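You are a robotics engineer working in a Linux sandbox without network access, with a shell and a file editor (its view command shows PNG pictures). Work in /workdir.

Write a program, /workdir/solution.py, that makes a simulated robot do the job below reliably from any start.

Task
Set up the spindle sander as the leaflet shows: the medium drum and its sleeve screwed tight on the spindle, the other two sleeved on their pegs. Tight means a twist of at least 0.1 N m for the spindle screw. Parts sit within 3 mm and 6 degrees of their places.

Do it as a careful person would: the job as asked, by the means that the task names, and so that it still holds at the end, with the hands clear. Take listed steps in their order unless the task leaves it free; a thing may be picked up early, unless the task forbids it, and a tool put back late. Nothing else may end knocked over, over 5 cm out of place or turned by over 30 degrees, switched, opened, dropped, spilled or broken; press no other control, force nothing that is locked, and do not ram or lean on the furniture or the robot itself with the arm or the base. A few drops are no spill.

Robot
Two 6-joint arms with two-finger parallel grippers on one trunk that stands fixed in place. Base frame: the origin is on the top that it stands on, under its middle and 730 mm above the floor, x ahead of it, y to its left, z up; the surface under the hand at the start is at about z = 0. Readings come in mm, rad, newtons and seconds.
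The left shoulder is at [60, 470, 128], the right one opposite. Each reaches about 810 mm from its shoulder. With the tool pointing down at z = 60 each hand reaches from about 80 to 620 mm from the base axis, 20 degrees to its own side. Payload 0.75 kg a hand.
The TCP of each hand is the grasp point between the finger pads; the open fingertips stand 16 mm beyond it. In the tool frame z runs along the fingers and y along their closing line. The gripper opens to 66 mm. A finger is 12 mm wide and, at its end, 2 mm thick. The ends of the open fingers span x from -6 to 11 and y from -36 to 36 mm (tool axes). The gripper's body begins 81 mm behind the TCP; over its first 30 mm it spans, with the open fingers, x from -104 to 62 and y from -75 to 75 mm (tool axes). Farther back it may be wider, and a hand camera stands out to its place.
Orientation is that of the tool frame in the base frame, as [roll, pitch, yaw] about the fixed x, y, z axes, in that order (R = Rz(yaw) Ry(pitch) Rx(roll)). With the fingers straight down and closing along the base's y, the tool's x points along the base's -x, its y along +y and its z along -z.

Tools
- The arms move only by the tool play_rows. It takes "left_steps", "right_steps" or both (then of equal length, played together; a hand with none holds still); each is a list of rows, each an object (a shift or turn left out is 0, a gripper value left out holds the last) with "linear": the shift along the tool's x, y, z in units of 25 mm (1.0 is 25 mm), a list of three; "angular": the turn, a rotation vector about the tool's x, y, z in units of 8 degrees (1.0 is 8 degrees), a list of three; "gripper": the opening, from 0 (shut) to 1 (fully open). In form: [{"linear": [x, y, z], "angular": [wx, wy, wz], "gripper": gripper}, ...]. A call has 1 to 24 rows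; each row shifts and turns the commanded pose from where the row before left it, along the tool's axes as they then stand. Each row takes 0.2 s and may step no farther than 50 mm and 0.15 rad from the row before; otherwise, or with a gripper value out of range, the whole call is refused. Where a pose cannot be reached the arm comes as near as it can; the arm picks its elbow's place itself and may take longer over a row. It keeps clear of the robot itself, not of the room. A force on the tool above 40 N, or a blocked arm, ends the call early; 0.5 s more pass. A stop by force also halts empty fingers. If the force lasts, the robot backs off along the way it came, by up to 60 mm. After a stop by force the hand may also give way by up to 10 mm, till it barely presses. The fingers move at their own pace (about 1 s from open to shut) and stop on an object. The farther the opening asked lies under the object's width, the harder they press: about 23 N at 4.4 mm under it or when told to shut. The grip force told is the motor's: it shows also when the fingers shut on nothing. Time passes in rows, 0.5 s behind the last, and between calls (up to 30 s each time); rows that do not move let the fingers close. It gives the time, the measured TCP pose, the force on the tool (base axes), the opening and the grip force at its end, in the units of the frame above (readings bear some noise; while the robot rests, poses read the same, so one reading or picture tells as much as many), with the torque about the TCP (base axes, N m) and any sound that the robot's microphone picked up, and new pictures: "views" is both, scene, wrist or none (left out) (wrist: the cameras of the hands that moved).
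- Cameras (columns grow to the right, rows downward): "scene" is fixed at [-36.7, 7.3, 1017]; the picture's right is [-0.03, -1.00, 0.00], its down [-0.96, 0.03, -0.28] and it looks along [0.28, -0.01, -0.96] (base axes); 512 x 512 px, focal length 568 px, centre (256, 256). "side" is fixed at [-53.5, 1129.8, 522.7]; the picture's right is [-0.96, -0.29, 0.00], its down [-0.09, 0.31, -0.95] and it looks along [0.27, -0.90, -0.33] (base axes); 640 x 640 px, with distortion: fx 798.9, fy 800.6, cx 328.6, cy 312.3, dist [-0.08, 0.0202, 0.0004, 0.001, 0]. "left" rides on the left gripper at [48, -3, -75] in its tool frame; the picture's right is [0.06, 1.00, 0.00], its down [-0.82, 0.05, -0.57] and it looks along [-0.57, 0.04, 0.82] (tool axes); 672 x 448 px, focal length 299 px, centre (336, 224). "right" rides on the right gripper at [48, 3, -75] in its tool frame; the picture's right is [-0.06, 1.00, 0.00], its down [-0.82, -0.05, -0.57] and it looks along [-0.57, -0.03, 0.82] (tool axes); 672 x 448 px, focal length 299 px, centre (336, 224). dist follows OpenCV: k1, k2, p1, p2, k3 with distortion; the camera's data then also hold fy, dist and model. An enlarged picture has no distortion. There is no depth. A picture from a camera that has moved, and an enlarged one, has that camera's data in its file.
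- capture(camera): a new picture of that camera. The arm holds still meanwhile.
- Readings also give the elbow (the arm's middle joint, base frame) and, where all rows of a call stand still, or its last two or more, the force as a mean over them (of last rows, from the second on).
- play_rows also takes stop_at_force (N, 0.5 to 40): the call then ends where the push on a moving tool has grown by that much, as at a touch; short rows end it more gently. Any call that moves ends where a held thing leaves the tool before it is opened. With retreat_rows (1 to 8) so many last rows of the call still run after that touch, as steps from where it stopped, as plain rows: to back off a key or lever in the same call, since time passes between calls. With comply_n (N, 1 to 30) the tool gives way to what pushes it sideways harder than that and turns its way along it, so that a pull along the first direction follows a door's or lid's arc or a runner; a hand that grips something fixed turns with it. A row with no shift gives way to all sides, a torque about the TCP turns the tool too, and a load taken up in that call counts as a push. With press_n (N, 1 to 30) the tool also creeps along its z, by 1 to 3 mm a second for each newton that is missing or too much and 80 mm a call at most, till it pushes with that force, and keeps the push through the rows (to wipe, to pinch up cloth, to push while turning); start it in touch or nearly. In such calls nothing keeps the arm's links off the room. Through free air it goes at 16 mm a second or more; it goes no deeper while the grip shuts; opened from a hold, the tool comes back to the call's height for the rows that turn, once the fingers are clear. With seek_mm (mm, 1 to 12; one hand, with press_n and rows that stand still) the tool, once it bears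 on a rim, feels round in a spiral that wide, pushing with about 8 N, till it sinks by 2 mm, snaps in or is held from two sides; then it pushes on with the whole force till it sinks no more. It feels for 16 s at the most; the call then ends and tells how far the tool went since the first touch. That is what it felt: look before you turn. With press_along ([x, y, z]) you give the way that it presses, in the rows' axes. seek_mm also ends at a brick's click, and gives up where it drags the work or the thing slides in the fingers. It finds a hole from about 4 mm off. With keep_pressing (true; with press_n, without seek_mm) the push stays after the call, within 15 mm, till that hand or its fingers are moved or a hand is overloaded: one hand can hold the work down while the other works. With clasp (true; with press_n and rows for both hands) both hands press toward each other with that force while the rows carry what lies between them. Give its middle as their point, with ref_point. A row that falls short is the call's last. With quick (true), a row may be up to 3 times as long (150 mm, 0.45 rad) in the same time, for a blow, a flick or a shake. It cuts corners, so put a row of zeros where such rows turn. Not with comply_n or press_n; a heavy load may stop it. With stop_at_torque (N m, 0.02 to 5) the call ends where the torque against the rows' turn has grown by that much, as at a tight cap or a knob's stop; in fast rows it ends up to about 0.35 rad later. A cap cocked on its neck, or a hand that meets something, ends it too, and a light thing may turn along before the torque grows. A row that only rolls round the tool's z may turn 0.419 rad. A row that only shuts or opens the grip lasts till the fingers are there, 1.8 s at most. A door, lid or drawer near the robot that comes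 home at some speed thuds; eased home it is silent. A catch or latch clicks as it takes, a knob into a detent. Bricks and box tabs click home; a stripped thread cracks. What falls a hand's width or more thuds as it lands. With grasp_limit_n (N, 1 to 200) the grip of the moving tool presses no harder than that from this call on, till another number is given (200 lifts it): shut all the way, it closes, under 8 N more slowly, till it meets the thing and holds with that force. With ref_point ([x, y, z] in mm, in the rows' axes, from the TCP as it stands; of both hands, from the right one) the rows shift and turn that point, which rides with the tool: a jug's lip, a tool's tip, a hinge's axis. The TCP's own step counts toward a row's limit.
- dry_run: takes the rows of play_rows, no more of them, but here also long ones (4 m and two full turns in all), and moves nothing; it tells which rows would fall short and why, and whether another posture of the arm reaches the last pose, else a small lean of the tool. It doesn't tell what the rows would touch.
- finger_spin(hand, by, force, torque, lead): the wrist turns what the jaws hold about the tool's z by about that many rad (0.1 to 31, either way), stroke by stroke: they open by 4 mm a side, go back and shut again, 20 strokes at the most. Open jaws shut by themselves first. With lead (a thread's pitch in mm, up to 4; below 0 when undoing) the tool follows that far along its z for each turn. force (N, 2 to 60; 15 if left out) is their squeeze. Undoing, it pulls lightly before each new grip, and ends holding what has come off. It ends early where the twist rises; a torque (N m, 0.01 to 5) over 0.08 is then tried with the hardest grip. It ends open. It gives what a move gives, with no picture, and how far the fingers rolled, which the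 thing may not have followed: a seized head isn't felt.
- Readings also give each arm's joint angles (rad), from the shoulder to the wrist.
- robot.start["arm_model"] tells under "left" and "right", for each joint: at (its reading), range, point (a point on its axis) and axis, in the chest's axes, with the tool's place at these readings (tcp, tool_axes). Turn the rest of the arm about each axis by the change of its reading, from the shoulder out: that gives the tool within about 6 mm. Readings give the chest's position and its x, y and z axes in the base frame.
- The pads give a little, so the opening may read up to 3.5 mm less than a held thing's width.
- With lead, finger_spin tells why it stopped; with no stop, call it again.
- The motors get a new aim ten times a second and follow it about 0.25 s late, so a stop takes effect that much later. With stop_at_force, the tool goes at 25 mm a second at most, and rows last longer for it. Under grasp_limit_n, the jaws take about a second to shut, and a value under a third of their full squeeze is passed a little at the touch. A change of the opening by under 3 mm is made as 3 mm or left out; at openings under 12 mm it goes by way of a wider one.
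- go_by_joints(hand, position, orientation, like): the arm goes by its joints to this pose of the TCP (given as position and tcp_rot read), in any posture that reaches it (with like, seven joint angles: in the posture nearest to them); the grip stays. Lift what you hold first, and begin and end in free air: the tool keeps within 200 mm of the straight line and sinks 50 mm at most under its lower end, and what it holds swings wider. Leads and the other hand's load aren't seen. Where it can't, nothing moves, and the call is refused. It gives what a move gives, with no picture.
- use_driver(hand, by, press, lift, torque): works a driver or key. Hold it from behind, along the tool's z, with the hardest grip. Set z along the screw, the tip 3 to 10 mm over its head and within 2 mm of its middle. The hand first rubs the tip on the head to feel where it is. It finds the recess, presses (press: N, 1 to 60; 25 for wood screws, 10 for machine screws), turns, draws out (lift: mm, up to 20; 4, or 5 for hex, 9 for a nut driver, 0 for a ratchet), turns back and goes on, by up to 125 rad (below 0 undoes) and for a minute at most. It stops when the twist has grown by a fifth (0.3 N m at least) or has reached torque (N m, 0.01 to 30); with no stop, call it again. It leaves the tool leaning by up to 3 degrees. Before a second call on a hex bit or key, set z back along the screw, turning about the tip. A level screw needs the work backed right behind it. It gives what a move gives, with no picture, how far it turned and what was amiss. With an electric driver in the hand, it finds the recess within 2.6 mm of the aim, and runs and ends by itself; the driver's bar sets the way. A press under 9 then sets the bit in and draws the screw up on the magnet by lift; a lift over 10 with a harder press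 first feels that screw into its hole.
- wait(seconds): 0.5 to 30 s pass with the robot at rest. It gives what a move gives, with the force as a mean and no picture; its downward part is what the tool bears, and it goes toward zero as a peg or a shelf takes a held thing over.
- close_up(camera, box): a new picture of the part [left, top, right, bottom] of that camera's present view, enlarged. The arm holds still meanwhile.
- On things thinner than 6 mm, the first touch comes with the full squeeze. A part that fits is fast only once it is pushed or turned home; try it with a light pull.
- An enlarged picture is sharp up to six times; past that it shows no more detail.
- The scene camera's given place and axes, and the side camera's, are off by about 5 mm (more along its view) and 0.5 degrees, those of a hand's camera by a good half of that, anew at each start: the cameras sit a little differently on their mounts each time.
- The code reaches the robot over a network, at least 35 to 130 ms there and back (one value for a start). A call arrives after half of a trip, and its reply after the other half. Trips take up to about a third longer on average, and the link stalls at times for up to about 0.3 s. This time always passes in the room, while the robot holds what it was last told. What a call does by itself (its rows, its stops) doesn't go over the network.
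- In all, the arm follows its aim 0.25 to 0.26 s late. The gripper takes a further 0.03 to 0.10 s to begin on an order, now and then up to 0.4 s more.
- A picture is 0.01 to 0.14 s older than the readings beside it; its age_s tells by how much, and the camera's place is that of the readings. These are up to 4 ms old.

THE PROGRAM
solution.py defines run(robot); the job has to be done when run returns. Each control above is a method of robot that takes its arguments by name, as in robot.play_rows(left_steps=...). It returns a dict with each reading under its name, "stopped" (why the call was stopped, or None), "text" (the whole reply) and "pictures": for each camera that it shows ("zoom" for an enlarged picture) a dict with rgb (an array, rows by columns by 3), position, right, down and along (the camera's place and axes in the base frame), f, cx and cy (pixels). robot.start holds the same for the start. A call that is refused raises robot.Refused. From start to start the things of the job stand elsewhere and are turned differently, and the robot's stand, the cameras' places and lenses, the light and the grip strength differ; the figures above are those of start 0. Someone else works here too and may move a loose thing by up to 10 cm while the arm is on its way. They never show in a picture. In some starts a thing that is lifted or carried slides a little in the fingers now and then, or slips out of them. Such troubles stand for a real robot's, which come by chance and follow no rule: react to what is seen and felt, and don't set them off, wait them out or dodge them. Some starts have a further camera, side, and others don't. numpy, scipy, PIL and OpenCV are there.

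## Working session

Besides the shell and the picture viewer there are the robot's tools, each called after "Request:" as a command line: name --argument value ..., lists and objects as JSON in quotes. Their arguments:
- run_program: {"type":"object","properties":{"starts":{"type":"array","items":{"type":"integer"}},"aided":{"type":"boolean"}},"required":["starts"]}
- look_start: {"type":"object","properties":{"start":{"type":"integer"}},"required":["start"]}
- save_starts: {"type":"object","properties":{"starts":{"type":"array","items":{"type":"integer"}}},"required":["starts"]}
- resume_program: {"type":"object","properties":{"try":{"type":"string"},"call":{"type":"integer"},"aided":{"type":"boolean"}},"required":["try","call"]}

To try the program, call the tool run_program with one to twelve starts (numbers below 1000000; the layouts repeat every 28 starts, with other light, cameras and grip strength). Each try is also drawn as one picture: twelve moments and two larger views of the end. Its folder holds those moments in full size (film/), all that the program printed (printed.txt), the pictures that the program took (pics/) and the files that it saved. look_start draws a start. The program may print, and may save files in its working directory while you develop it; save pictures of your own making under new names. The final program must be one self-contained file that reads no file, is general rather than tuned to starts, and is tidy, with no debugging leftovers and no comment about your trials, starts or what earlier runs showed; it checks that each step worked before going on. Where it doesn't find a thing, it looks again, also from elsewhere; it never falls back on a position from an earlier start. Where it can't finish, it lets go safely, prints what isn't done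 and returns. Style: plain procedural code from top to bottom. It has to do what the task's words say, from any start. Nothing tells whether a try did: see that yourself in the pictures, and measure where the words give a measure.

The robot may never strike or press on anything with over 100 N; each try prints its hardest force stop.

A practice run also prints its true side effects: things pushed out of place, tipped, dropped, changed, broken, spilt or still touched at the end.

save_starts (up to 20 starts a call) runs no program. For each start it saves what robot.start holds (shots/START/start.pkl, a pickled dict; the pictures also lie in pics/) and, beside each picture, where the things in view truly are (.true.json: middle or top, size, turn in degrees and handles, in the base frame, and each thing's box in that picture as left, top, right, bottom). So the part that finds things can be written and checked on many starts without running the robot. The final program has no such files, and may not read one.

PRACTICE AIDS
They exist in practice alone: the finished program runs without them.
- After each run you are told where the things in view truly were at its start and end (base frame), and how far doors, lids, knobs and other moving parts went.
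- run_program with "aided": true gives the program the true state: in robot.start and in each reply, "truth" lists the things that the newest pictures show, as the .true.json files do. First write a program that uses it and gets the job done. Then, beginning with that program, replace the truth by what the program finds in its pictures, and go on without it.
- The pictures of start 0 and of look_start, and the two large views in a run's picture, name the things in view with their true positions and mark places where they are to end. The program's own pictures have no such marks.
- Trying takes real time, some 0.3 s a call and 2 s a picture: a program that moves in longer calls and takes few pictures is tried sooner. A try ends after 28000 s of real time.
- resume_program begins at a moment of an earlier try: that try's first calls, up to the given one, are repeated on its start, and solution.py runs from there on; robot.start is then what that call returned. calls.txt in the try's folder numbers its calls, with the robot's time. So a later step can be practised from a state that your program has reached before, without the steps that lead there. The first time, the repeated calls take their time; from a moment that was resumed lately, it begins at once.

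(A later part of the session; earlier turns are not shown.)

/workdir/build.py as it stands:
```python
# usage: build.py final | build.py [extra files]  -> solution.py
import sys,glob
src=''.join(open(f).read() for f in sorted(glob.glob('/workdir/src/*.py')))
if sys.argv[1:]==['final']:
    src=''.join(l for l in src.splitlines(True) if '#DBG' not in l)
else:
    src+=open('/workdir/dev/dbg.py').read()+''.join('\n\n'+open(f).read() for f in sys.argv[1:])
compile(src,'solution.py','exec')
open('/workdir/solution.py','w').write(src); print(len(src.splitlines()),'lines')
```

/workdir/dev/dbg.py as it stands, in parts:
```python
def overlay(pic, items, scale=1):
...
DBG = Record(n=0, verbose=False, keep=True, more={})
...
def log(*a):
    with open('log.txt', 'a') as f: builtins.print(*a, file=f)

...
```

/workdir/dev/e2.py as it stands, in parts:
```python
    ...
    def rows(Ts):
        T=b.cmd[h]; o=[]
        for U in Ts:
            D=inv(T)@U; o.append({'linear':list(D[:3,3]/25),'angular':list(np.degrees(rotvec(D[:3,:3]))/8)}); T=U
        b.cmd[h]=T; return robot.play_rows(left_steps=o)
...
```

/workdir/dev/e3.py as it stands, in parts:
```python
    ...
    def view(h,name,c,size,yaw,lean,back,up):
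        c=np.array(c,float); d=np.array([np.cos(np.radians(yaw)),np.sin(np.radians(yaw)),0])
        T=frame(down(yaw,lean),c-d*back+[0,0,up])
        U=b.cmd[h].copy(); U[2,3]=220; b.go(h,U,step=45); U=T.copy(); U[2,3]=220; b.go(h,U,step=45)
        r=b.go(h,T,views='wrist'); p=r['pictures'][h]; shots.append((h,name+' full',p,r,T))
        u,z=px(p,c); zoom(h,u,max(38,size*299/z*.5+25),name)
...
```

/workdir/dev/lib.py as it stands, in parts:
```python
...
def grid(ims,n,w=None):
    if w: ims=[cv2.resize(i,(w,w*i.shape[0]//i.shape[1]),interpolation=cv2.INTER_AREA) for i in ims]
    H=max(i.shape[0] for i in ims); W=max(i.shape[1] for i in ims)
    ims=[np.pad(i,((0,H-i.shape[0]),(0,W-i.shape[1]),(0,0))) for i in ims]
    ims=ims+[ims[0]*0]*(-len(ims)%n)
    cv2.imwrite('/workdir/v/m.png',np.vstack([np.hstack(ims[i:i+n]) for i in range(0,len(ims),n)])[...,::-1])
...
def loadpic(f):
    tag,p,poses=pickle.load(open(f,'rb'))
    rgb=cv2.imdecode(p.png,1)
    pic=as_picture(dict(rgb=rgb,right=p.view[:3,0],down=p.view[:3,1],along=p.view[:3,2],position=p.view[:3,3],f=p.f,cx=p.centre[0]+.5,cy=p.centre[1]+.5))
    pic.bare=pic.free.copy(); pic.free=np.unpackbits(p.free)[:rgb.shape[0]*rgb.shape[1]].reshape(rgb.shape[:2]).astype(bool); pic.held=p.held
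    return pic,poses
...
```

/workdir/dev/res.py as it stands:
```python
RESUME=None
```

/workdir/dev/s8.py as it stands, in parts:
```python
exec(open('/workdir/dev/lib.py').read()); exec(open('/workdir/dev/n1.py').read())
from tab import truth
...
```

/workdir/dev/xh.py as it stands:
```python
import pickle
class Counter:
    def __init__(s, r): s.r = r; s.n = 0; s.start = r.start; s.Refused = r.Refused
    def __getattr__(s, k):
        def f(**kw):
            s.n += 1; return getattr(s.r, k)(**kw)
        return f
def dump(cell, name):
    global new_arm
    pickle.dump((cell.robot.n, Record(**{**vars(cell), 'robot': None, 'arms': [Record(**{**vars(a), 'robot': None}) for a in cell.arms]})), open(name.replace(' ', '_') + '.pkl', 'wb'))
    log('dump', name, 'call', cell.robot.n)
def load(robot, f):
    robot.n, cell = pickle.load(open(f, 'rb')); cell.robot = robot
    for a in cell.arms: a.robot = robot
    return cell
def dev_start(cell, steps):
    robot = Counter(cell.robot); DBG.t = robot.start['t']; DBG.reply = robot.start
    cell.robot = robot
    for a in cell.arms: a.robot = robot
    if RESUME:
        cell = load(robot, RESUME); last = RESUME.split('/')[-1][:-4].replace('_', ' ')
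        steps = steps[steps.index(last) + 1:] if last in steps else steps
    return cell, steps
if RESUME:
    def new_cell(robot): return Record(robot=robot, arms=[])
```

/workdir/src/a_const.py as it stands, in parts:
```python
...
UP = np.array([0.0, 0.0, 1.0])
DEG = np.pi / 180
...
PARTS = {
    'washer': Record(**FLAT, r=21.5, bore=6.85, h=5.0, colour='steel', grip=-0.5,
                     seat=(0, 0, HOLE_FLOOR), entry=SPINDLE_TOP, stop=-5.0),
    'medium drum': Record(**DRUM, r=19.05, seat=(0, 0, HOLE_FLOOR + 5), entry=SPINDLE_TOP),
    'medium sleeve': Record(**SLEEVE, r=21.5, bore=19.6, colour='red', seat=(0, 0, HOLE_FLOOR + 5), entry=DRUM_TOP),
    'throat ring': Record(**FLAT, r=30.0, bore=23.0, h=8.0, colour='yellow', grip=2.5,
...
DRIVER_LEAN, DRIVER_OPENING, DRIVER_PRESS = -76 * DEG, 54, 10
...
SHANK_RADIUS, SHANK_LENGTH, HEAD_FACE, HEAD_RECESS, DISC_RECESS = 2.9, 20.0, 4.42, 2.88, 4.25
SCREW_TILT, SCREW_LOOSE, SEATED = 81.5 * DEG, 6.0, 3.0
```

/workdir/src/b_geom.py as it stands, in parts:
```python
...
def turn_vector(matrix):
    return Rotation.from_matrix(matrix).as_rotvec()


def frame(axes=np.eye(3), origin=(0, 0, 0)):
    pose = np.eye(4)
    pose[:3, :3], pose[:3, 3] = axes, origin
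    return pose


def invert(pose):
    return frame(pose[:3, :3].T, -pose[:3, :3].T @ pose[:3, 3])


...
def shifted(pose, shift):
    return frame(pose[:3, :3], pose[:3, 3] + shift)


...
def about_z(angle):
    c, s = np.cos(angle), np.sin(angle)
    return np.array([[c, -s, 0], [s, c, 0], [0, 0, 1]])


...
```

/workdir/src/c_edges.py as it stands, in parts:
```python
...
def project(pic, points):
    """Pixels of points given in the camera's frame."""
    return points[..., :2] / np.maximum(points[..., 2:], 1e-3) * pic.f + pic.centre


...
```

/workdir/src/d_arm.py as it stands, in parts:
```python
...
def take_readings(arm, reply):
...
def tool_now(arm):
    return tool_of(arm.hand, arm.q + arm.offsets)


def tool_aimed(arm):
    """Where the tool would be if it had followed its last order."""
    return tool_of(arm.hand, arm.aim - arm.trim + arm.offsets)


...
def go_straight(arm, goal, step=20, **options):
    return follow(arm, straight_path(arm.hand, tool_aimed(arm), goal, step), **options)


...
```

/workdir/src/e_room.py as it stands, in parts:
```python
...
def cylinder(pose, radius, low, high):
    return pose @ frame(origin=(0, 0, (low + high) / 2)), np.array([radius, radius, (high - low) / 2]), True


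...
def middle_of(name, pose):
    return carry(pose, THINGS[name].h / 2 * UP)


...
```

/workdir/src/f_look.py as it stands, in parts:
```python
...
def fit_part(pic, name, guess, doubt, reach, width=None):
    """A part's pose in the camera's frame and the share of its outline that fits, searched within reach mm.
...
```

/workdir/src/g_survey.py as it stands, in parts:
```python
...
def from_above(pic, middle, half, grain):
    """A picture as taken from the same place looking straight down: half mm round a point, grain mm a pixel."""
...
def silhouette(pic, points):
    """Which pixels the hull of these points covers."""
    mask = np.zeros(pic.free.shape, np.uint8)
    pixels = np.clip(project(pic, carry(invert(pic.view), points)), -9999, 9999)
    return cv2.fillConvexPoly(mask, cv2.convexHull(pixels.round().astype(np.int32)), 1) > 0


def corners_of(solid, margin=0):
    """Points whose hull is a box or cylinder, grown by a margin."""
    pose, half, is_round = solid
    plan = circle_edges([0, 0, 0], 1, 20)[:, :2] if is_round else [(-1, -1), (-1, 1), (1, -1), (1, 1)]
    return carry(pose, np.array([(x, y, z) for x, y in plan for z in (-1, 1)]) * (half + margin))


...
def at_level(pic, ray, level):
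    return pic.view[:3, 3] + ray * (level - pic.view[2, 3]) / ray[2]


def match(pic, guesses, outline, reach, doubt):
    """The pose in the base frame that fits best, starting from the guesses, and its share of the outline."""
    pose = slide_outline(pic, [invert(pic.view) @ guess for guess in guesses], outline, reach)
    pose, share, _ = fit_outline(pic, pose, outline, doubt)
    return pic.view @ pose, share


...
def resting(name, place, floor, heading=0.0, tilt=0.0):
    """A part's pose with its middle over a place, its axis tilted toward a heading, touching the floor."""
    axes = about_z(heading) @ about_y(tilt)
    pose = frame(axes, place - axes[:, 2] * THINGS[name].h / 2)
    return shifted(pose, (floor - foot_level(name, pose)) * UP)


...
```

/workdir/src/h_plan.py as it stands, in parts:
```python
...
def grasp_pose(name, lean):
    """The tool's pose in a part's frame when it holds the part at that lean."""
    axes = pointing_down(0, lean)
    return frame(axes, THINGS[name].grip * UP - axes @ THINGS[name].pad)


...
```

View /workdir/v/m.png

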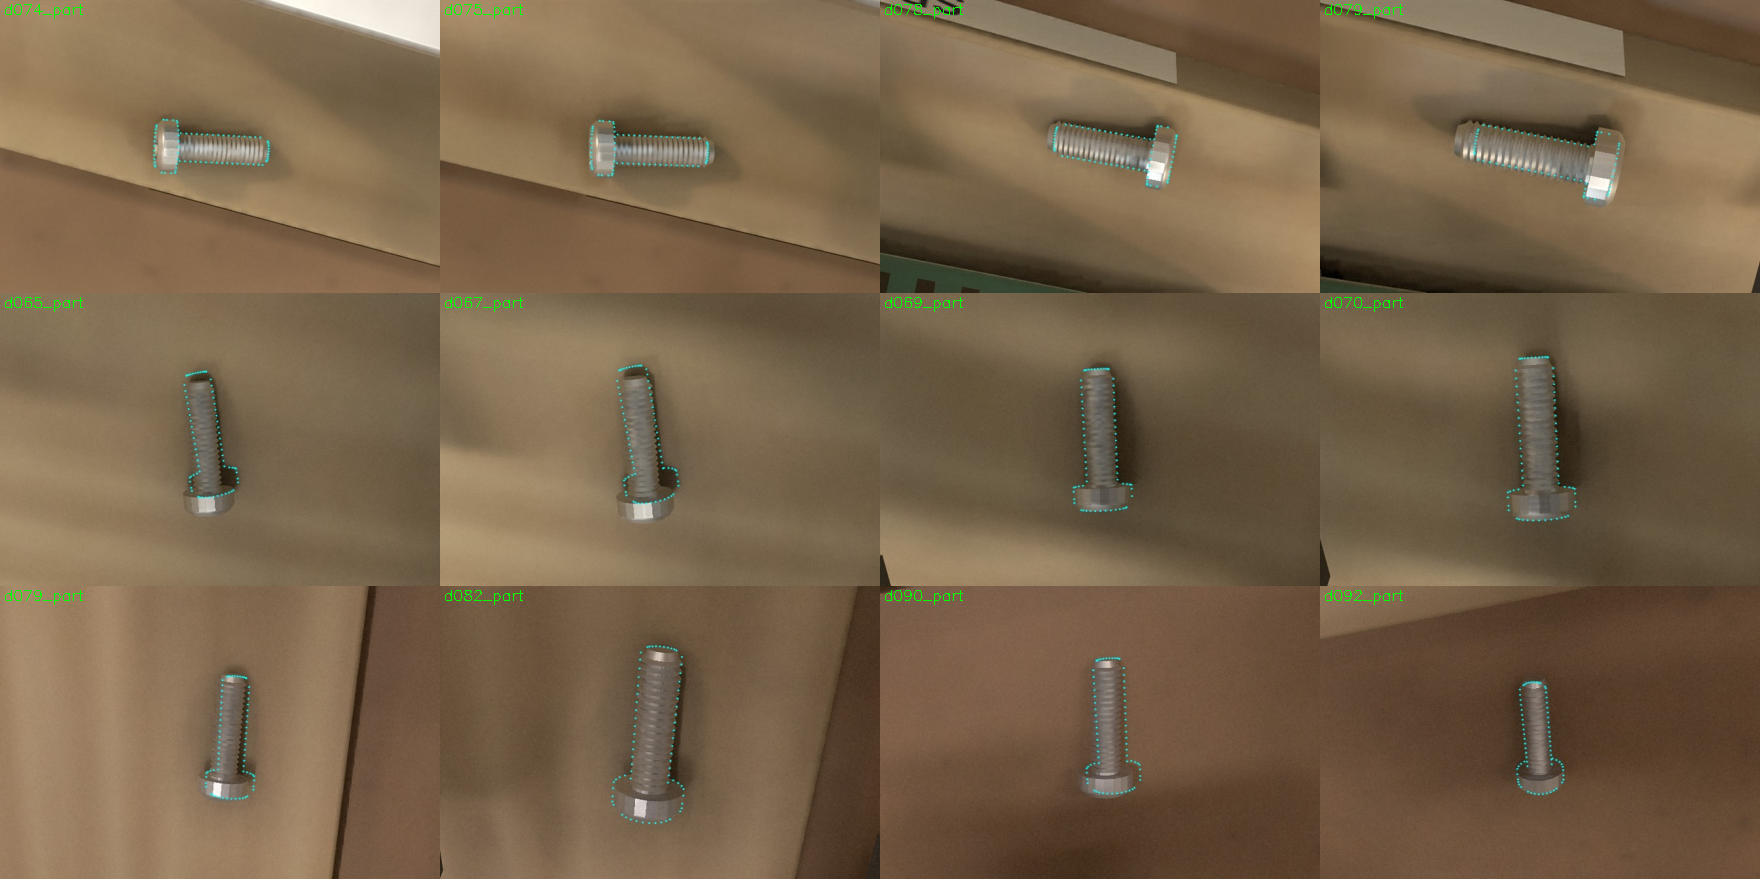

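```bash
cd /workdir && for d in runs/036* runs/04[01]*; do python3 - $d <<'E'
import sys,re
L=open(sys.argv[1]+'/log.txt').read().split('\n')
for i,l in enumerate(L):
    if l.startswith(' press') and not L[i-1].startswith(' press'):
        j=i-1; s=[]
        while L[j].startswith('   sink'): s.append(L[j].split()[2]); j-=1
        k=i; n=0
        while L[k].startswith(' press'): k+=1; n+=1
        f=lambda t:' '.join(re.findall(r'\[(.*?)\]',t)[0].split())
        print(sys.argv[1][5:], 'tip',f(L[j]),'| h',f(L[j-1]).split()[2],'| short',s[::-1][-3:],'| n',n,'|',f(L[i]),'>',f(L[k-1]),'click' in L[k-1], round(float(L[k].split()[-1])-float(L[k-1].split()[-1]),1) if L[k].startswith(' sett') else L[k][:10])
E
done; grep -n -A12 " 80[89]\.\| 81[0-9]\." runs/041_start132/calls.txt | cut -c1-200 | head -20
```

```text
036_start86 tip -0.58 -0.42 4.65 | h 15.24 | short ['1.6', '0.7', '-0.1'] | n 2 | 6.85 2.41 -5.97 > 7.89 2.56 -8.38 True 6.9
036_start87 tip 0.28 0.45 10.26 | h 16.21 | short ['3.4', '0.8', '0.3'] | n 2 | -5.65 -3.39 -5.57 > -6.14 -3.64 -9.39 True 5.8
036_start89 tip 0.21 -0.68 4.45 | h 16.51 | short ['2.2', '1.5', '0.5'] | n 3 | -0.97 6.73 -4.95 > -1.66 7.52 -9.28 True 6.9
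036_start91 tip 0.6 0.44 14.48 | h 16.86 | short ['2.0', '1.1', '0.2'] | n 2 | -5.26 -0.75 -8.04 > -6.76 -2.06 -10.25 True 5.6
036_start93 tip 0.53 0.21 7.32 | h 17.22 | short ['1.3', '1.2', '-0.0'] | n 3 | -5.28 -0.89 -6.54 > -6.42 -1.05 -11.04 True 5.4
040_start113 tip 0.35 0.11 3.64 | h 18.67 | short ['1.3', '1.6', '0.5'] | n 3 | -5.33 -1.89 -8.08 > -8.7 -4.65 -12.49 True 8.1
040_start116 tip -0.35 -0.39 6.8 | h 16.2 | short ['3.9', '4.1', '4.2'] | n 2 | -1.07 3.82 -2.65 > -1.74 5.26 -6.62 True 5.5
040_start118 tip 0.8 -0.21 5.54 | h 15.95 | short ['1.8', '1.8', '0.5'] | n 3 | 3.58 5.18 -4.57 > 4.21 6.66 -8.81 True 7.3
040_start120 tip -0.76 -0.34 4.38 | h 16.23 | short ['4.8', '4.7'] | n 6 | -3.67 7.28 -6.65 > -12.59 -8.66 -7.36 False 7.0
040_start120 tip -0.31 -0.25 5.35 | h 16.59 | short ['0.8', '0.8', '0.3'] | n 3 | -1.14 5.28 -5.69 > -1.31 7.11 -9.41 True 6.9
040_start122 tip 0.86 -0.07 4.57 | h 16.76 | short ['3.0', '1.8', '0.6'] | n 2 | 0.21 -8.04 -5.49 > -0.25 -8.69 -9.54 True 5.4
040_start123 tip 0.18 -0.16 6.1 | h 16.51 | short ['1.4', '1.1', '0.5'] | n 2 | 0.16 8.02 -5.72 > 0.73 8.47 -9.26 True 5.4
040_start124 tip -0.38 0.42 5.27 | h 18.07 | short ['3.3', '0.9', '0.5'] | n 3 | -4.43 -0.51 -6.82 > -4.93 -0.43 -11.15 True 5.6
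040_start125 tip 0.29 0.55 4.81 | h 17.96 | short ['1.0', '1.1', '0.8'] | n 2 | 5.7 1.9 -5.36 > 7.19 2.84 -8.77 True stops so f
040_start126 tip -0.41 -0.09 6. | h 16.86 | short ['0.9', '0.9', '0.3'] | n 2 | -5.27 -0.47 -6.05 > -5.85 0.1 -9.65 True 5.6
040_start127 tip 0.72 -0.61 4.79 | h 16.2 | short ['3.7', '4.4', '4.1'] | n 3 | -4.39 -0.96 -2.49 > -4.63 -1.21 -6.94 True 6.8
041_start128 tip 0.4 0.65 3.11 | h 17.25 | short ['3.2', '0.1'] | n 2 | -4.85 -4.21 -10.15 > -5.9 -4.79 -12.56 True 6.6
041_start129 tip 0.56 0.61 1.12 | h 16.11 | short ['1.2', '1.2', '-0.4'] | n 3 | -2.19 4.24 -4.78 > -2.33 6.05 -8.45 True 7.2
041_start130 tip -0.83 0.16 4.96 | h 18.06 | short ['1.7', '0.3'] | n 2 | 5.01 -2.02 -7.37 > 6. -2.29 -10.5 True 5.4
041_start131 tip -0.39 0.07 5. | h 18.6 | short ['1.9', '1.6', '1.4'] | n 2 | -2.05 3.88 -4.88 > -2.64 5.09 -8.68 True 5.6
041_start132 tip -0.46 -0.62 14.73 | h 14.87 | short ['5.9', '1.3', '-0.4'] | n 2 | -5.29 -1.77 -5.59 > -6.98 -1.47 -9.75 True STOP 816.5
041_start133 tip -0.73 -0.36 3.75 | h 18.53 | short ['1.4', '1.4', '-0.4'] | n 2 | -3.18 -5.74 -8.76 > -3.36 -6.37 -13.18 True 5.7
041_start134 tip 0.4 -0.25 4.88 | h 17.28 | short ['2.3', '1.5', '0.2'] | n 3 | -5.52 -0.38 -6.91 > -7.5 -0.46 -11.2 True 8.0
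041_start135 tip -0.15 -0.3 6.04 | h 17.8 | short ['3.0', '1.1', '0.7'] | n 2 | 4.91 4.19 -7.37 > 6.54 4.32 -10.46 True 5.5
041_start136 tip -0.66 0.43 1.56 | h 19.37 | short ['0.3'] | n 2 | -5.91 -0.49 -9.26 > -6.87 -0.3 -13.7 True 6.9
041_start139 tip 0.59 -0.4 5.56 | h 16.3 | short ['2.7', '0.9', '-0.0'] | n 3 | -6.51 -3.43 -5.75 > -7.32 -3.62 -10.97 True 6.8
488:488 809.2 s play_rows
489:489 810.4 s play_rows
490:490 811.5 s play_rows
491:491 812.7 s play_rows
492:492 813.9 s play_rows
493:493 815.0 s play_rows
494:494 816.5 s play_rows
495:495 817.6 s play_rows
496:496 818.8 s play_rows
497:497 819.9 s play_rows
498-498 820.7 s go_by_joints
499-499 826.4 s play_rows
500-500 831.7 s play_rows
501-501 837.1 s play_rows
502-502 838.8 s play_rows
503-503 841.0 s play_rows
504-504 841.0 s close_up
505-505 841.4 s close_up
506-506 843.6 s play_rows
507-507 843.7 s close_up
```

```bash
cd /workdir && grep -h -A1 "^ press.*click" runs/036*/log.txt runs/04[01]*/log.txt | grep -v "^--" | paste - - | awk '{print}' | sed 's/ press \[[^]]*\]//; s/settled \[[^]]*\]//' | cut -c1-100; grep -h -A4 "^ settled" runs/036*/log.txt runs/04[01]*/log.txt | grep -m30 -A1 "^travel" | grep driver | cut -c1-90; cat dev/xt.py
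```

```text
 [ 0.  -1.3  9.4] [-0.25, 0.12, 0.57]  click 558.7	  565.6
 [ 1.6  2.  10. ] [-0.21, 0.19, 0.41]  click 585.6	  591.4
 [-0.9  1.2  9.2] [-0.18, 0.22, 0.14]  click 514.5	  521.4
 [1.6 2.  8. ] [-0.14, 0.08, 0.23]  click 608.4	  614.0
 [2.  1.6 8.3] [-0.11, 0.07, 0.2]  click 616.9	  622.3
 [2.1 3.6 8.5] [0.11, -0.19, 0.74]  click 492.7	  500.8
 [1.3 0.6 9.3] [-0.34, 0.04, 0.83]  click 747.4	  752.9
 [ 1.  -0.2 10.4] [-0.28, -0.18, 0.73]  click 529.7	  537.0
 [-0.2 -0.7  8.5] [-0.09, 0.11, 0.16]  click 599.5	  606.4
 [2.9 2.6 8.3] [0.01, 0.05, 0.25]  click 511.3	  516.7
 [1.4 0.4 9.3] [-0.09, 0.06, 0.23]  click 542.0	  547.4
 [-0.1  0.   7.7] [-0.04, 0.17, 0.2]  click 519.5	  525.1
 [-0.2 -1.2  8.6] [-0.34, 0.15, 0.26]  click	stops so far: 1 1076.4
 [0.6 0.5 8.8] [-0.24, 0.12, 0.32]  click 584.2	  589.8
 [0.9 0.9 9.5] [-0.16, -0.02, 0.29]  click 545.0	  551.8
 [ 2.3 -0.3  8.5] [-0.25, -0.07, 0.98]  click 530.8	  537.4
 [0.  3.6 9.6] [-0.03, 0.23, 0.19]  click 542.4	  549.6
 [ 0.5 -1.2  8.1] [-0.29, 0.17, 0.36]  click 675.2	  680.6
 [-0.4 -1.3  8.8] [-0.41, 0.03, 0.34]  click 534.5	  540.1
 [0.3 1.9 7.5] [-0.22, 0.16, 0.52]  click 809.2	STOP 816.5 right stopped in row 3 (right hand): the 
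 [-1.2 -1.   9.1] [-0.46, 0.06, 0.15]  click 555.8	  561.5
 [1.4 0.3 8. ] [0.11, -0.06, 0.41]  click 506.7	  514.7
 [-1.  -1.   8.6] [-0.21, 0.18, 0.43]  click 533.4	  538.9
 [2.5 0.9 8.8] [-0.18, -0.11, 0.26]  click 634.1	  641.0
 [0.1 0.4 7.4] [0.0, -0.05, 0.19]  click 514.3	  521.1
  driver 90 0.96 [ 0.69 -0.12 -1.1 ] [1.37 5.4  0.53]
  driver 106 0.96 [ 0.27 -0.02 -0.07] [-0.02  2.36  0.04]
  driver 88 0.95 [ 0.15  0.13 -0.4 ] [-0.54  1.62  0.17]
  driver 107 0.99 [0.2  0.03 0.18] [0.35 0.82 0.34]
  driver 105 0.98 [ 0.15 -0.03 -0.05] [ 0.51  1.28 -0.05]
  driver 95 True 0.84 [ 0.33  0.02 -0.45] [1.65 5.99 0.05]
  driver 126 True 0.82 [ 0.18 -0.16 -0.87] [ 1.3   4.72 -0.36]
  driver 96 True 0.87 [1.18 0.07 1.33] [1.15 5.8  0.19]
  driver 94 True 0.85 [-0.12 -0.04 -1.31] [-0.5  -5.7   0.15]
  driver 100 True 0.78 [-0.06 -0.22 -8.1 ] [0.32 4.75 0.25]
  driver 89 True 0.85 [ 0.16 -0.13  0.49] [ 0.48  1.04 -0.21]
  driver 95 True 0.87 [ 0.79 -0.13 -2.64] [ 1.11  6.22 -0.54]
  driver 89 True 0.96 [0.13 0.02 0.09] [0.   0.8  0.13]
  driver 221 True 0.82 [ 0.08 -0.06  7.29] [ 0.6   0.96 -0.51]
  driver 95 True 0.83 [ 0.15  0.02 -0.49] [ 0.3   2.47 -0.63]
  driver 98 True 0.83 [ 1.58  0.29 -0.34] [ 0.3   5.22 -0.88]
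  driver 95 True 0.88 [ 0.17  0.   -0.05] [ 0.73  1.95 -0.11]
  driver 96 True 0.9 [ 0.29  0.06 -0.27] [-0.26  2.57  0.2 ]
  driver 120 True 0.85 [ 0.02 -0.02  0.  ] [ 0.27  0.58 -0.15]
  driver 105 True 0.83 [ 0.14 -0.13 -0.54] [0.43 2.66 0.01]
  driver 119 True 0.94 [ 0.82  0.13 -1.21] [-0.13  8.68  0.27]
  driver 95 True 0.87 [-0.26 -0.07 -2.94] [ 0.4   2.08 -0.27]
  driver 85 True 0.95 [ 0.8  -0.08 -0.58] [ 0.92  6.08 -0.1 ]
  driver 99 True 0.8 [1.66 0.49 1.63] [1.99 5.6  1.72]
  driver 111 True 0.91 [ 0.08 -0.04 -0.26] [ 0.58  1.37 -0.28]
  driver 87 True 0.92 [ 0.3   0.12 -0.25] [-0.29  2.05 -0.01]
_tr=take_readings
def take_readings(arm, reply):
    _tr(arm, reply)
    if hasattr(arm,'aim'):
        with open('texts.txt','a') as f: builtins.print(reply['t'], arm.hand, 'lag', (arm.aim-arm.q)/DEG, 'aim', arm.aim, tool_of(arm.hand,arm.aim)[:3,3], reply[arm.hand+'_position'], reply.get('text','')[:260].replace('\n',' | '), file=f)
    if reply['t']>TMAX: raise SystemExit
```

```bash
cd /workdir && cat > dev/x21.py <<'E'
exec(open('/workdir/dev/xh.py').read().split('if RESUME:\n    def new_cell')[0]) if 0 else None
def run(robot):
    robot = Counter(robot); cell = load(robot, RESUME); arm = cell.arms[1]
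    take_readings(arm, robot.start); arm.aim = arm.q + arm.trim
    arm.grasp = invert(grasp_pose('driver', DRIVER_LEAN))
    def rep(t): print(t, DBG.t, arm.force, DBG.reply['right_torque'], (tool_now(arm) @ arm.grasp)[:3, 3], turn_vector(tool_now(arm)[:3, :3] @ R0.T) / DEG, arm.stopped or '', arm.heard)
    R0 = tool_now(arm)[:3, :3]; rep('start')
    if MODE == 1:
        for k in range(2):
            take_readings(arm, robot.play_rows(right_steps=[{}] * 12, comply_n=1)); rep('comply')
    if MODE == 2:
        for k in range(6):
            if DBG.reply['right_torque'][2] < 0.1: break
            go_straight(arm, tool_aimed(arm) @ arm.grasp @ frame(about_z(2 * DEG)) @ invert(arm.grasp), 8); rep('unwind')
    for k in range(6):
        go_straight(arm, shifted(tool_aimed(arm), 15 * UP), 8); rep('rise')
E
sed -i 1d dev/x21.py; echo "RESUME='/workdir/runs/041_start132/screw.pkl'; MODE=1" > dev/res.py; python3 build.py dev/res.py dev/xh.py dev/x21.py
```

```text
2271 lines
```

Request:
resume_program --try "041_start132" --call 488

```text
start 132: the program ran to its end; ended at 822 s after 8 calls; force stops 0; side effects: sd tools power is still touched; picture: runs/042_start132/film.png
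truly, at the start (base frame, mm): spindle sander middle [389.0, 21.0, 82.0], turned -179.0 degrees; bottom washer middle [391.0, 175.0, 23.0], turned -89.0 degrees; medium rubber drum middle [510.0, 333.0, 47.0], turned -82.0 degrees; medium sanding sleeve middle [433.0, 333.0, 47.0], turned 14.0 degrees; small rubber drum middle [361.0, -320.0, 47.0], turned 139.0 degrees; small sanding sleeve middle [223.0, -254.0, 47.0], turned -83.0 degrees; large rubber drum middle [327.0, -105.0, 47.0], turned 102.0 degrees; large sanding sleeve middle [443.0, -226.0, 47.0], turned 34.0 degrees; throat ring middle [385.0, 260.0, 26.0], turned -89.0 degrees; clamp disc middle [218.0, -108.0, 17.0], turned 61.0 degrees; spindle screw middle [489.0, 175.0, 16.0], turned 26.0 degrees; spindle sander board middle [358.0, -15.0, 12.0], turned -89.0 degrees; electric cross screwdriver middle [461.0, -353.0, 171.0], turned -89.0 degrees; way bar (green end pushed in: it drives in; red: o middle [457.0, -353.0, 120.0], slid to 5.0 (shut -5.0, open 5.0); spindle sander leaflet middle [650.0, -138.0, 133.0], turned -92.0 degrees; electric cross screwdriver shaft middle [462.0, -354.0, 67.0], turned to -0.0 degrees (shut 0.0, open 360.0)
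truly, at the end (base frame, mm): spindle sander middle [390.0, 21.0, 82.0], turned -179.0 degrees; bottom washer middle [437.0, 23.0, 76.0], turned -57.0 degrees; medium rubber drum middle [437.0, 22.0, 114.0], turned 24.0 degrees; medium sanding sleeve middle [437.0, 23.0, 113.0], turned -89.0 degrees; small rubber drum middle [361.0, -320.0, 47.0], turned 139.0 degrees; small sanding sleeve middle [223.0, -254.0, 47.0], turned -83.0 degrees; large rubber drum middle [327.0, -105.0, 47.0], turned 102.0 degrees; large sanding sleeve middle [443.0, -226.0, 47.0], turned 34.0 degrees; throat ring middle [437.0, 22.0, 78.0], turned 132.0 degrees; clamp disc middle [437.0, 22.0, 153.0], turned 51.0 degrees; spindle screw middle [437.0, 22.0, 149.0], turned 69.0 degrees; electric cross screwdriver middle [442.0, 28.0, 374.0], turned -163.0 degrees; way bar (green end pushed in: it drives in; red: o middle [443.0, 33.0, 323.0], slid to 5.0 (shut -5.0, open 5.0); electric cross screwdriver shaft middle [448.0, 28.0, 270.0], turned to -2384.2 degrees (shut 0.0, open 360.0); spindle sander board middle [358.0, -15.0, 12.0], turned -89.0 degrees; spindle sander leaflet middle [650.0, -138.0, 133.0], turned -92.0 degrees
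truly, parts that move: way bar (green end pushed in: it drives in; red: o slides from -5 (shut) to 5 (open) mm: 5 at the start, 5 to 5 on the way, 5 at the end; electric cross screwdriver shaft turns from 0 (shut) to 360 (open) degrees: -0 at the start, -2384.3 to 0.2 on the way, -2384.2 at the end
start 809.2 [1.  1.7 8.6] [-0.22, 0.17, 0.52] [441.05  27.06 152.39] [0. 0. 0.]   click
comply 812.2 [0.7 2.  6.9] [-0.09, -0.07, 0.41] [441.26  27.02 152.28] [ 0.01 -0.05 -0.02]  
comply 815.2 [-0.6  1.2  7.6] [-0.25, 0.19, 0.42] [441.53  26.86 151.9 ] [-0.   -0.12 -0.05]  
rise 816.3 [-0.3 -4.1 -2.9] [0.17, -0.31, 0.49] [438.14  25.97 152.49] [-0.43  1.25 -0.25]  
rise 817.5 [-0.6 -6.  -9.4] [0.32, -0.32, 0.68] [433.75  24.92 152.53] [-1.21  2.68 -0.41]  
rise 818.6 [ -2.2  -8.  -15.7] [0.28, -0.29, 0.59] [430.23  23.57 153.57] [-2.25  3.97 -0.61]  
rise 819.8 [ -4.3  -8.6 -21.8] [0.14, -0.11, 0.64] [427.49  21.96 154.04] [-3.49  5.25 -0.87]  
rise 820.9 [ -4.8 -12.2 -29.5] [-0.07, -0.17, 0.29] [424.63  21.76 154.58] [-4.94  6.58 -1.  ]  
rise 822.2 [ 0.8  1.5 -2.4] [-0.02, -0.01, -0.05] [438.02  27.86 215.93] [-1.02  2.15 -0.7 ]
```

```bash
cd /workdir && echo "RESUME='/workdir/runs/041_start132/screw.pkl'; MODE=2" > dev/res.py; python3 build.py dev/res.py dev/xh.py dev/x21.py
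```

```text
2271 lines
```

Request:
resume_program --try "041_start132" --call 488

```text
start 132: the program ran to its end; ended at 817 s after 7 calls; force stops 0; side effects: sd tools power is still touched; picture: runs/043_start132/film.png
truly, at the start (base frame, mm): spindle sander middle [389.0, 21.0, 82.0], turned -179.0 degrees; bottom washer middle [391.0, 175.0, 23.0], turned -89.0 degrees; medium rubber drum middle [510.0, 333.0, 47.0], turned -82.0 degrees; medium sanding sleeve middle [433.0, 333.0, 47.0], turned 14.0 degrees; small rubber drum middle [361.0, -320.0, 47.0], turned 139.0 degrees; small sanding sleeve middle [223.0, -254.0, 47.0], turned -83.0 degrees; large rubber drum middle [327.0, -105.0, 47.0], turned 102.0 degrees; large sanding sleeve middle [443.0, -226.0, 47.0], turned 34.0 degrees; throat ring middle [385.0, 260.0, 26.0], turned -89.0 degrees; clamp disc middle [218.0, -108.0, 17.0], turned 61.0 degrees; spindle screw middle [489.0, 175.0, 16.0], turned 26.0 degrees; spindle sander board middle [358.0, -15.0, 12.0], turned -89.0 degrees; electric cross screwdriver middle [461.0, -353.0, 171.0], turned -89.0 degrees; way bar (green end pushed in: it drives in; red: o middle [457.0, -353.0, 120.0], slid to 5.0 (shut -5.0, open 5.0); spindle sander leaflet middle [650.0, -138.0, 133.0], turned -92.0 degrees; electric cross screwdriver shaft middle [462.0, -354.0, 67.0], turned to -0.0 degrees (shut 0.0, open 360.0)
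truly, at the end (base frame, mm): spindle sander middle [390.0, 21.0, 82.0], turned -179.0 degrees; medium rubber drum middle [437.0, 22.0, 114.0], turned 24.0 degrees; medium sanding sleeve middle [437.0, 23.0, 113.0], turned -89.0 degrees; small rubber drum middle [361.0, -320.0, 47.0], turned 139.0 degrees; small sanding sleeve middle [223.0, -254.0, 47.0], turned -83.0 degrees; large rubber drum middle [327.0, -105.0, 47.0], turned 102.0 degrees; large sanding sleeve middle [443.0, -226.0, 47.0], turned 34.0 degrees; throat ring middle [437.0, 22.0, 78.0], turned 132.0 degrees; clamp disc middle [438.0, 22.0, 153.0], turned 51.0 degrees; spindle screw middle [437.0, 22.0, 149.0], turned 69.0 degrees; electric cross screwdriver middle [441.0, 25.0, 380.0], turned -162.0 degrees; way bar (green end pushed in: it drives in; red: o middle [439.0, 30.0, 330.0], slid to 5.0 (shut -5.0, open 5.0); electric cross screwdriver shaft middle [441.0, 25.0, 276.0], turned to -2384.3 degrees (shut 0.0, open 360.0); spindle sander board middle [358.0, -15.0, 12.0], turned -89.0 degrees; spindle sander leaflet middle [650.0, -138.0, 133.0], turned -92.0 degrees
truly, parts that move: way bar (green end pushed in: it drives in; red: o slides from -5 (shut) to 5 (open) mm: 5 at the start, 5 to 5 on the way, 5 at the end; electric cross screwdriver shaft turns from 0 (shut) to 360 (open) degrees: -0 at the start, -2384.3 to -0 on the way, -2384.3 at the end
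start 809.2 [1.  1.7 8.6] [-0.22, 0.17, 0.52] [441.05  27.06 152.39] [0. 0. 0.]   click
unwind 810.2 [0.1 2.5 7.7] [-0.27, 0.13, -0.05] [440.83  27.59 152.95] [ 0.14 -0.15  1.32]  
rise 811.4 [-0.5 -3.  -2.9] [0.34, -0.4, 0.04] [437.31  25.31 152.51] [-0.28  1.39  1.29]  
rise 812.5 [-0.4 -3.9 -9.7] [0.35, -0.28, 0.05] [433.25  24.21 152.44] [-1.21  2.92  1.4 ]  
rise 813.6 [-3.  -4.8 -4.6] [0.03, -0.05, 0.03] [435.77  24.63 175.41] [-0.92  2.22  1.36]  
rise 814.8 [-2.9 -5.  -5.8] [0.03, -0.05, 0.03] [436.87  25.2  192.56] [-0.77  2.31  1.19]  
rise 816.0 [-2.  -5.9 -5.5] [0.07, -0.05, 0.0] [437.02  24.43 206.75] [-0.9   2.31  1.09]  
rise 817.2 [-3.1 -7.3 -6. ] [0.05, -0.05, 0.01] [437.66  25.55 221.31] [-0.95  2.38  0.95]
```

```bash
cd /workdir
cat > dev/n1.py <<'E'
def body_of(pic, name, pose, margin=0):
    """Which pixels a part covers when it is grown by a margin."""
    part = PARTS[name]
    pieces = [(SHANK_RADIUS, 0, SHANK_LENGTH), (part.r, SHANK_LENGTH, part.h)] if name == 'screw' else [(part.r, 0, part.h)]
    return np.any([silhouette(pic, corners_of(cylinder(pose, *piece), margin)) for piece in pieces], 0)


def log_colours(pic):
    """For each pixel a one and the logarithms of its colours about their mean."""
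    logs = np.log(pic.image + 3)
    return np.dstack([np.ones_like(logs[..., 0]), logs - logs.mean((0, 1))])


def slide_body(pic, name, guesses, reach):
    """Slides each guess over a view from above by up to reach pixels.

    Returns the pose at which colour best tells the part's body from its surroundings, and how well from 0 to 1.
    """
    logs, (first, second) = log_colours(pic), np.triu_indices(4)
    layers = np.moveaxis(logs[..., first] * logs[..., second] * pic.free[..., None], 2, 0).copy()
    best = guesses[0], 0.0
    for pose in guesses:
        body, around = (np.float32(body_of(pic, name, pose, margin)[reach:-reach, reach:-reach]) for margin in (0, 5))
        inside, sums = (np.dstack([cv2.matchTemplate(layer, area, cv2.TM_CCORR) for layer in group]).astype(float)
                        for area, group in ((body, layers[:4]), (around, layers)))
        moments = np.zeros((*inside.shape, 4))
        moments[..., first, second] = moments[..., second, first] = sums
        weights = np.linalg.solve(moments + np.diag([1, *[COLOUR_NOISE ** 2 * around.sum()] * 3]), inside[..., None])
        explained = (inside * weights[..., 0]).sum(2) - inside[..., 0] ** 2 / (sums[..., 0] + 1)
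        share = explained / (body.sum() * (1 - body.sum() / around.sum()) + 1) * sums[..., 0] / around.sum()
        if share.max() > best[1]:
            shift = np.subtract(np.unravel_index(share.argmax(), share.shape), reach)[::-1]
            grain = (pic.view[2, 3] - middle_of(name, pose)[2]) / pic.f
            best = shifted(pose, pic.view[:3, :2] @ shift * grain), share.max()
    return best


def contrasted(pic, name, pose):
    """A picture in the one shade that best tells a part from its surroundings. Shadows and gleams fade in it."""
    logs, around = log_colours(pic), body_of(pic, name, pose, 6) & pic.free
    sure = around & (body_of(pic, name, pose, -0.6) | ~body_of(pic, name, pose, 0.6))
    moments = logs[sure].T @ logs[sure] + np.diag([1, *[COLOUR_NOISE ** 2 * sure.sum()] * 3])
    shade = logs @ np.linalg.solve(moments, logs[sure].T @ body_of(pic, name, pose)[sure]).astype(np.float32)
    shade = cv2.GaussianBlur(np.clip(shade, LO, HI), (0, 0), BL) * 100
    return Record(**{**vars(pic), 'image': np.dstack([shade] * 3), 'maps': None})
COLOUR_NOISE=0.02; LO,HI,BL=0.1,0.7,1.0
E
cat > dev/p5.py <<'E'
exec(open('/workdir/dev/lib.py').read()); exec(open('/workdir/dev/n1.py').read())
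import re,time
def log(*a): pass
if len(sys.argv)>1: exec(sys.argv[1])
S=[]
for d in sorted(glob.glob('runs/036*')+glob.glob('runs/04[01]*')):
    for l in open(d+'/log.txt'):
        m=re.match(r'  part screw (\d+) ([\d.]+) \[(.*?)\]',l)
        if m and float(m[2])>0.45 and float(m[3].split()[2])<40: S.append((d,int(m[1]),float(m[2]),np.array(m[3].split(),float)))
ims=[]; last=None; rows={}; bad=[]
for d,n,sh,mid in S:
    pic,(pose,)=loadpic('%s/d%03d.pkl'%(d,n)); pose=pic.view@pose
    floor=12 if (d[-3:],n) not in [] and np.median([s[3][2] for s in S if s[0]==d and np.linalg.norm(s[3][:2]-mid[:2])<25])>8 else 0
    ray=middle_of('screw',pose)-pic.view[:3,3]; h=np.arctan2(pose[1,2],pose[0,2])
    exp=resting('screw',at_level(pic,ray,floor+4.6)+[3,-2,0],floor,h+0.1,SCREW_TILT)
    near=from_above(pic,middle_of('screw',exp),30,0.5)
    g,r=slide_body(near,'screw',[resting('screw',middle_of('screw',exp),floor,h+0.1+a*DEG,SCREW_TILT) for a in range(-15,16,5)],20)
    c=contrasted(pic,'screw',g)
    p,share=fit_part(c,'screw',invert(pic.view)@g,[5,5,5,.1,.02,.001],5)
    z=middle_of('screw',pic.view@p)[2]-floor-4.6
    rows.setdefault(d[5:],[]).append('%d:%.0f>%.1f(%.2f %.2f)'%(n,mid[2]-floor-4.6,z,r,share)); 
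    c.rgb=np.clip(c.image*3,0,255).astype(np.uint8); im=overlay(c,[(p,screw_edges,True)]); u=project(pic,middle_of('screw',p)).astype(int).clip([130,130],[542,318]); im=im[u[1]-130:u[1]+130,u[0]-130:u[0]+130].copy(); cv2.putText(im,'%s %d %.2f'%(d[-3:],n,share),(2,16),0,.6,(0,255,0)); ims.append((share,im))
for k,v in rows.items(): print(k[4:],*v)
ims.sort(key=lambda a:a[0]); grid([i for _,i in ims[:18]]+[i for _,i in ims[-6:]],6); print(np.mean([s for s,_ in ims]))
E
time python3 dev/p5.py
```

```text
start86 69:-6>-0.1(0.62 0.68) 70:1>1.7(0.62 0.60) 71:1>-0.4(0.62 0.70) 72:1>0.7(0.60 0.59)
start87 74:2>-1.9(0.61 0.36) 75:1>0.7(0.61 0.45) 76:1>0.2(0.60 0.38) 78:-3>-3.6(0.67 0.59) 79:-2>-1.7(0.68 0.59) 80:-1>-1.6(0.67 0.63)
start89 67:-3>-3.3(0.36 0.66) 68:-3>-1.8(0.34 0.38) 69:-2>-3.2(0.39 0.41)
start90 78:1>1.8(0.71 0.69) 79:2>2.2(0.68 0.58) 80:2>4.5(0.76 0.58) 81:1>1.4(0.72 0.69) 82:1>0.6(0.68 0.63) 83:2>2.8(0.76 0.59) 84:4>0.5(0.71 0.59) 85:3>0.6(0.72 0.57) 86:0>0.9(0.70 0.49) 87:2>4.7(0.79 0.62) 88:2>3.3(0.70 0.67) 89:3>2.5(0.72 0.50) 90:1>2.9(0.71 0.58) 91:1>-3.7(0.72 0.46) 92:1>1.1(0.70 0.54) 93:1>1.1(0.71 0.53) 94:1>1.9(0.72 0.54) 95:1>-6.2(0.70 0.41) 96:1>0.7(0.63 0.49) 97:0>-7.7(0.66 0.57) 98:1>-3.6(0.64 0.58) 99:2>-10.1(0.68 0.66) 100:0>-2.7(0.67 0.52) 101:1>-5.3(0.69 0.64) 103:3>4.5(0.76 0.65) 104:4>7.0(0.76 0.57) 105:4>5.1(0.72 0.60)
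start91 81:-1>4.0(0.66 0.38) 82:-2>-8.0(0.65 0.44) 83:-2>-2.5(0.64 0.34) 85:-4>-3.6(0.65 0.53) 86:-3>-3.1(0.64 0.61) 87:-3>-3.0(0.62 0.61)
start93 68:-2>-3.0(0.60 0.58) 69:-2>-0.7(0.54 0.62) 70:-1>-1.3(0.52 0.56) 71:-1>-0.7(0.68 0.72) 72:-2>-1.1(0.65 0.63) 73:-1>-0.7(0.63 0.62) 74:-1>-2.7(0.61 0.47) 75:-1>-1.6(0.56 0.59) 76:-1>-1.0(0.55 0.54) 77:-5>-12.7(0.63 0.56) 79:-1>-0.3(0.64 0.57) 80:-0>-3.5(0.60 0.50) 81:-1>-0.6(0.60 0.47) 82:-1>-8.0(0.53 0.47) 83:-0>-0.4(0.50 0.51) 85:-3>-1.2(0.66 0.56) 86:-2>-0.0(0.65 0.63) 87:-1>-0.5(0.61 0.52)
start113 64:-3>-3.2(0.71 0.69) 65:-3>-3.5(0.71 0.69) 66:-2>-2.6(0.71 0.70) 67:-2>-2.4(0.71 0.58)
start116 89:-2>1.8(0.68 0.58) 91:1>2.2(0.71 0.59) 92:1>5.1(0.75 0.62) 93:2>3.2(0.74 0.57)
start118 71:1>0.4(0.70 0.63) 72:1>1.0(0.65 0.74) 73:1>3.7(0.73 0.63)
start120 70:-3>-2.2(0.75 0.54) 71:-1>-0.0(0.74 0.57) 72:-1>-0.3(0.75 0.52)
start122 65:-2>-2.4(0.69 0.70) 66:-0>-0.9(0.70 0.66) 67:-0>-0.9(0.70 0.67)
start123 68:1>3.2(0.69 0.56) 69:-0>-0.0(0.68 0.59) 70:1>0.9(0.66 0.57)
start124 66:-1>-1.1(0.68 0.62) 67:-1>-0.5(0.66 0.66) 68:-0>-1.5(0.68 0.57)
start125 116:-4>-0.6(0.65 0.46) 118:0>2.3(0.67 0.40) 119:-0>-0.4(0.67 0.53) 121:-1>0.5(0.68 0.59) 122:-1>1.6(0.70 0.66) 123:0>1.0(0.71 0.51) 195:1>1.1(0.72 0.64) 196:-0>-4.4(0.70 0.68) 197:3>2.8(0.67 0.54) 198:-0>1.6(0.68 0.63) 199:-0>1.1(0.70 0.57) 200:-0>0.0(0.71 0.51)
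start126 71:-1>-3.6(0.67 0.63) 72:-1>-0.8(0.67 0.61) 73:-1>0.5(0.71 0.57)
start127 67:-0>-1.1(0.71 0.58) 68:-1>-1.7(0.70 0.63) 69:-0>-0.4(0.70 0.68) 71:-2>-1.7(0.70 0.63) 72:0>0.6(0.71 0.70) 73:0>-0.3(0.69 0.63)
start128 63:-1>-1.2(0.61 0.39) 64:-0>-5.7(0.61 0.43) 65:-0>-6.5(0.60 0.49) 67:-3>-4.2(0.70 0.65) 68:-2>-3.0(0.68 0.66) 69:-1>-2.1(0.63 0.60)
start129 65:-2>-5.4(0.66 0.56) 66:-1>-3.7(0.67 0.61) 67:-1>-1.3(0.64 0.54)
start130 87:3>3.2(0.61 0.53) 88:2>2.7(0.64 0.44) 89:3>3.3(0.69 0.51) 91:1>-0.9(0.69 0.60) 92:2>2.0(0.67 0.61) 93:3>2.1(0.65 0.65)
start131 85:2>1.6(0.72 0.64) 86:2>2.8(0.70 0.61) 87:4>3.8(0.70 0.58)
start132 79:-9>-2.8(0.69 0.63) 81:-7>-2.7(0.68 0.60) 82:-0>-0.4(0.63 0.60) 84:-3>-1.3(0.67 0.62) 85:-2>-1.4(0.66 0.59) 86:-1>-1.6(0.66 0.51) 88:-9>-1.7(0.76 0.74) 90:-5>-1.4(0.78 0.70) 91:-7>-0.8(0.73 0.67) 92:-11>-1.1(0.71 0.75) 94:-0>0.1(0.76 0.87) 95:-0>0.1(0.74 0.80) 97:-3>-1.3(0.66 0.59) 98:-2>-1.9(0.65 0.60) 99:-1>-0.2(0.66 0.51)
start133 65:-9>-3.7(0.66 0.47) 67:-5>-2.0(0.65 0.53) 68:-5>-4.3(0.70 0.57) 69:6>-1.1(0.70 0.60) 70:6>-8.7(0.66 0.53) 72:3>0.7(0.72 0.62) 73:4>2.7(0.72 0.63) 74:4>3.6(0.70 0.58)
start134 63:-2>-3.1(0.64 0.69) 64:-1>-2.2(0.65 0.69) 65:-1>-1.8(0.65 0.62)
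start135 79:5>4.4(0.76 0.68) 80:5>3.3(0.68 0.66) 81:5>4.8(0.71 0.57)
start136 74:-2>-2.1(0.64 0.51) 75:-13>-2.2(0.62 0.56) 76:-11>-10.0(0.60 0.56) 77:-2>-1.3(0.40 0.60) 78:-8>-2.0(0.63 0.78) 79:-15>-1.8(0.54 0.49) 80:-3>-2.8(0.64 0.67) 81:-2>-1.5(0.65 0.66) 82:-1>-7.8(0.54 0.68) 83:-3>-1.3(0.74 0.66) 84:-2>-1.2(0.73 0.62) 85:-1>-0.7(0.72 0.60)
start137 96:10>1.5(0.68 0.51) 98:-1>-0.2(0.69 0.70) 99:-1>-0.3(0.67 0.69) 100:-0>0.3(0.66 0.56) 101:-1>-0.3(0.67 0.68) 102:-0>-0.3(0.65 0.70) 103:-1>-0.7(0.66 0.68) 104:0>0.9(0.62 0.71) 105:-0>-0.0(0.61 0.61) 106:-4>-1.6(0.69 0.69) 108:-2>-1.3(0.59 0.75) 109:-2>-1.5(0.68 0.63)
start139 65:-0>1.5(0.71 0.60) 66:-0>1.3(0.65 0.56) 67:-0>1.3(0.65 0.55)
0.5906824832349572
real	0m41.293s
user	0m38.733s
sys	0m2.378s
```

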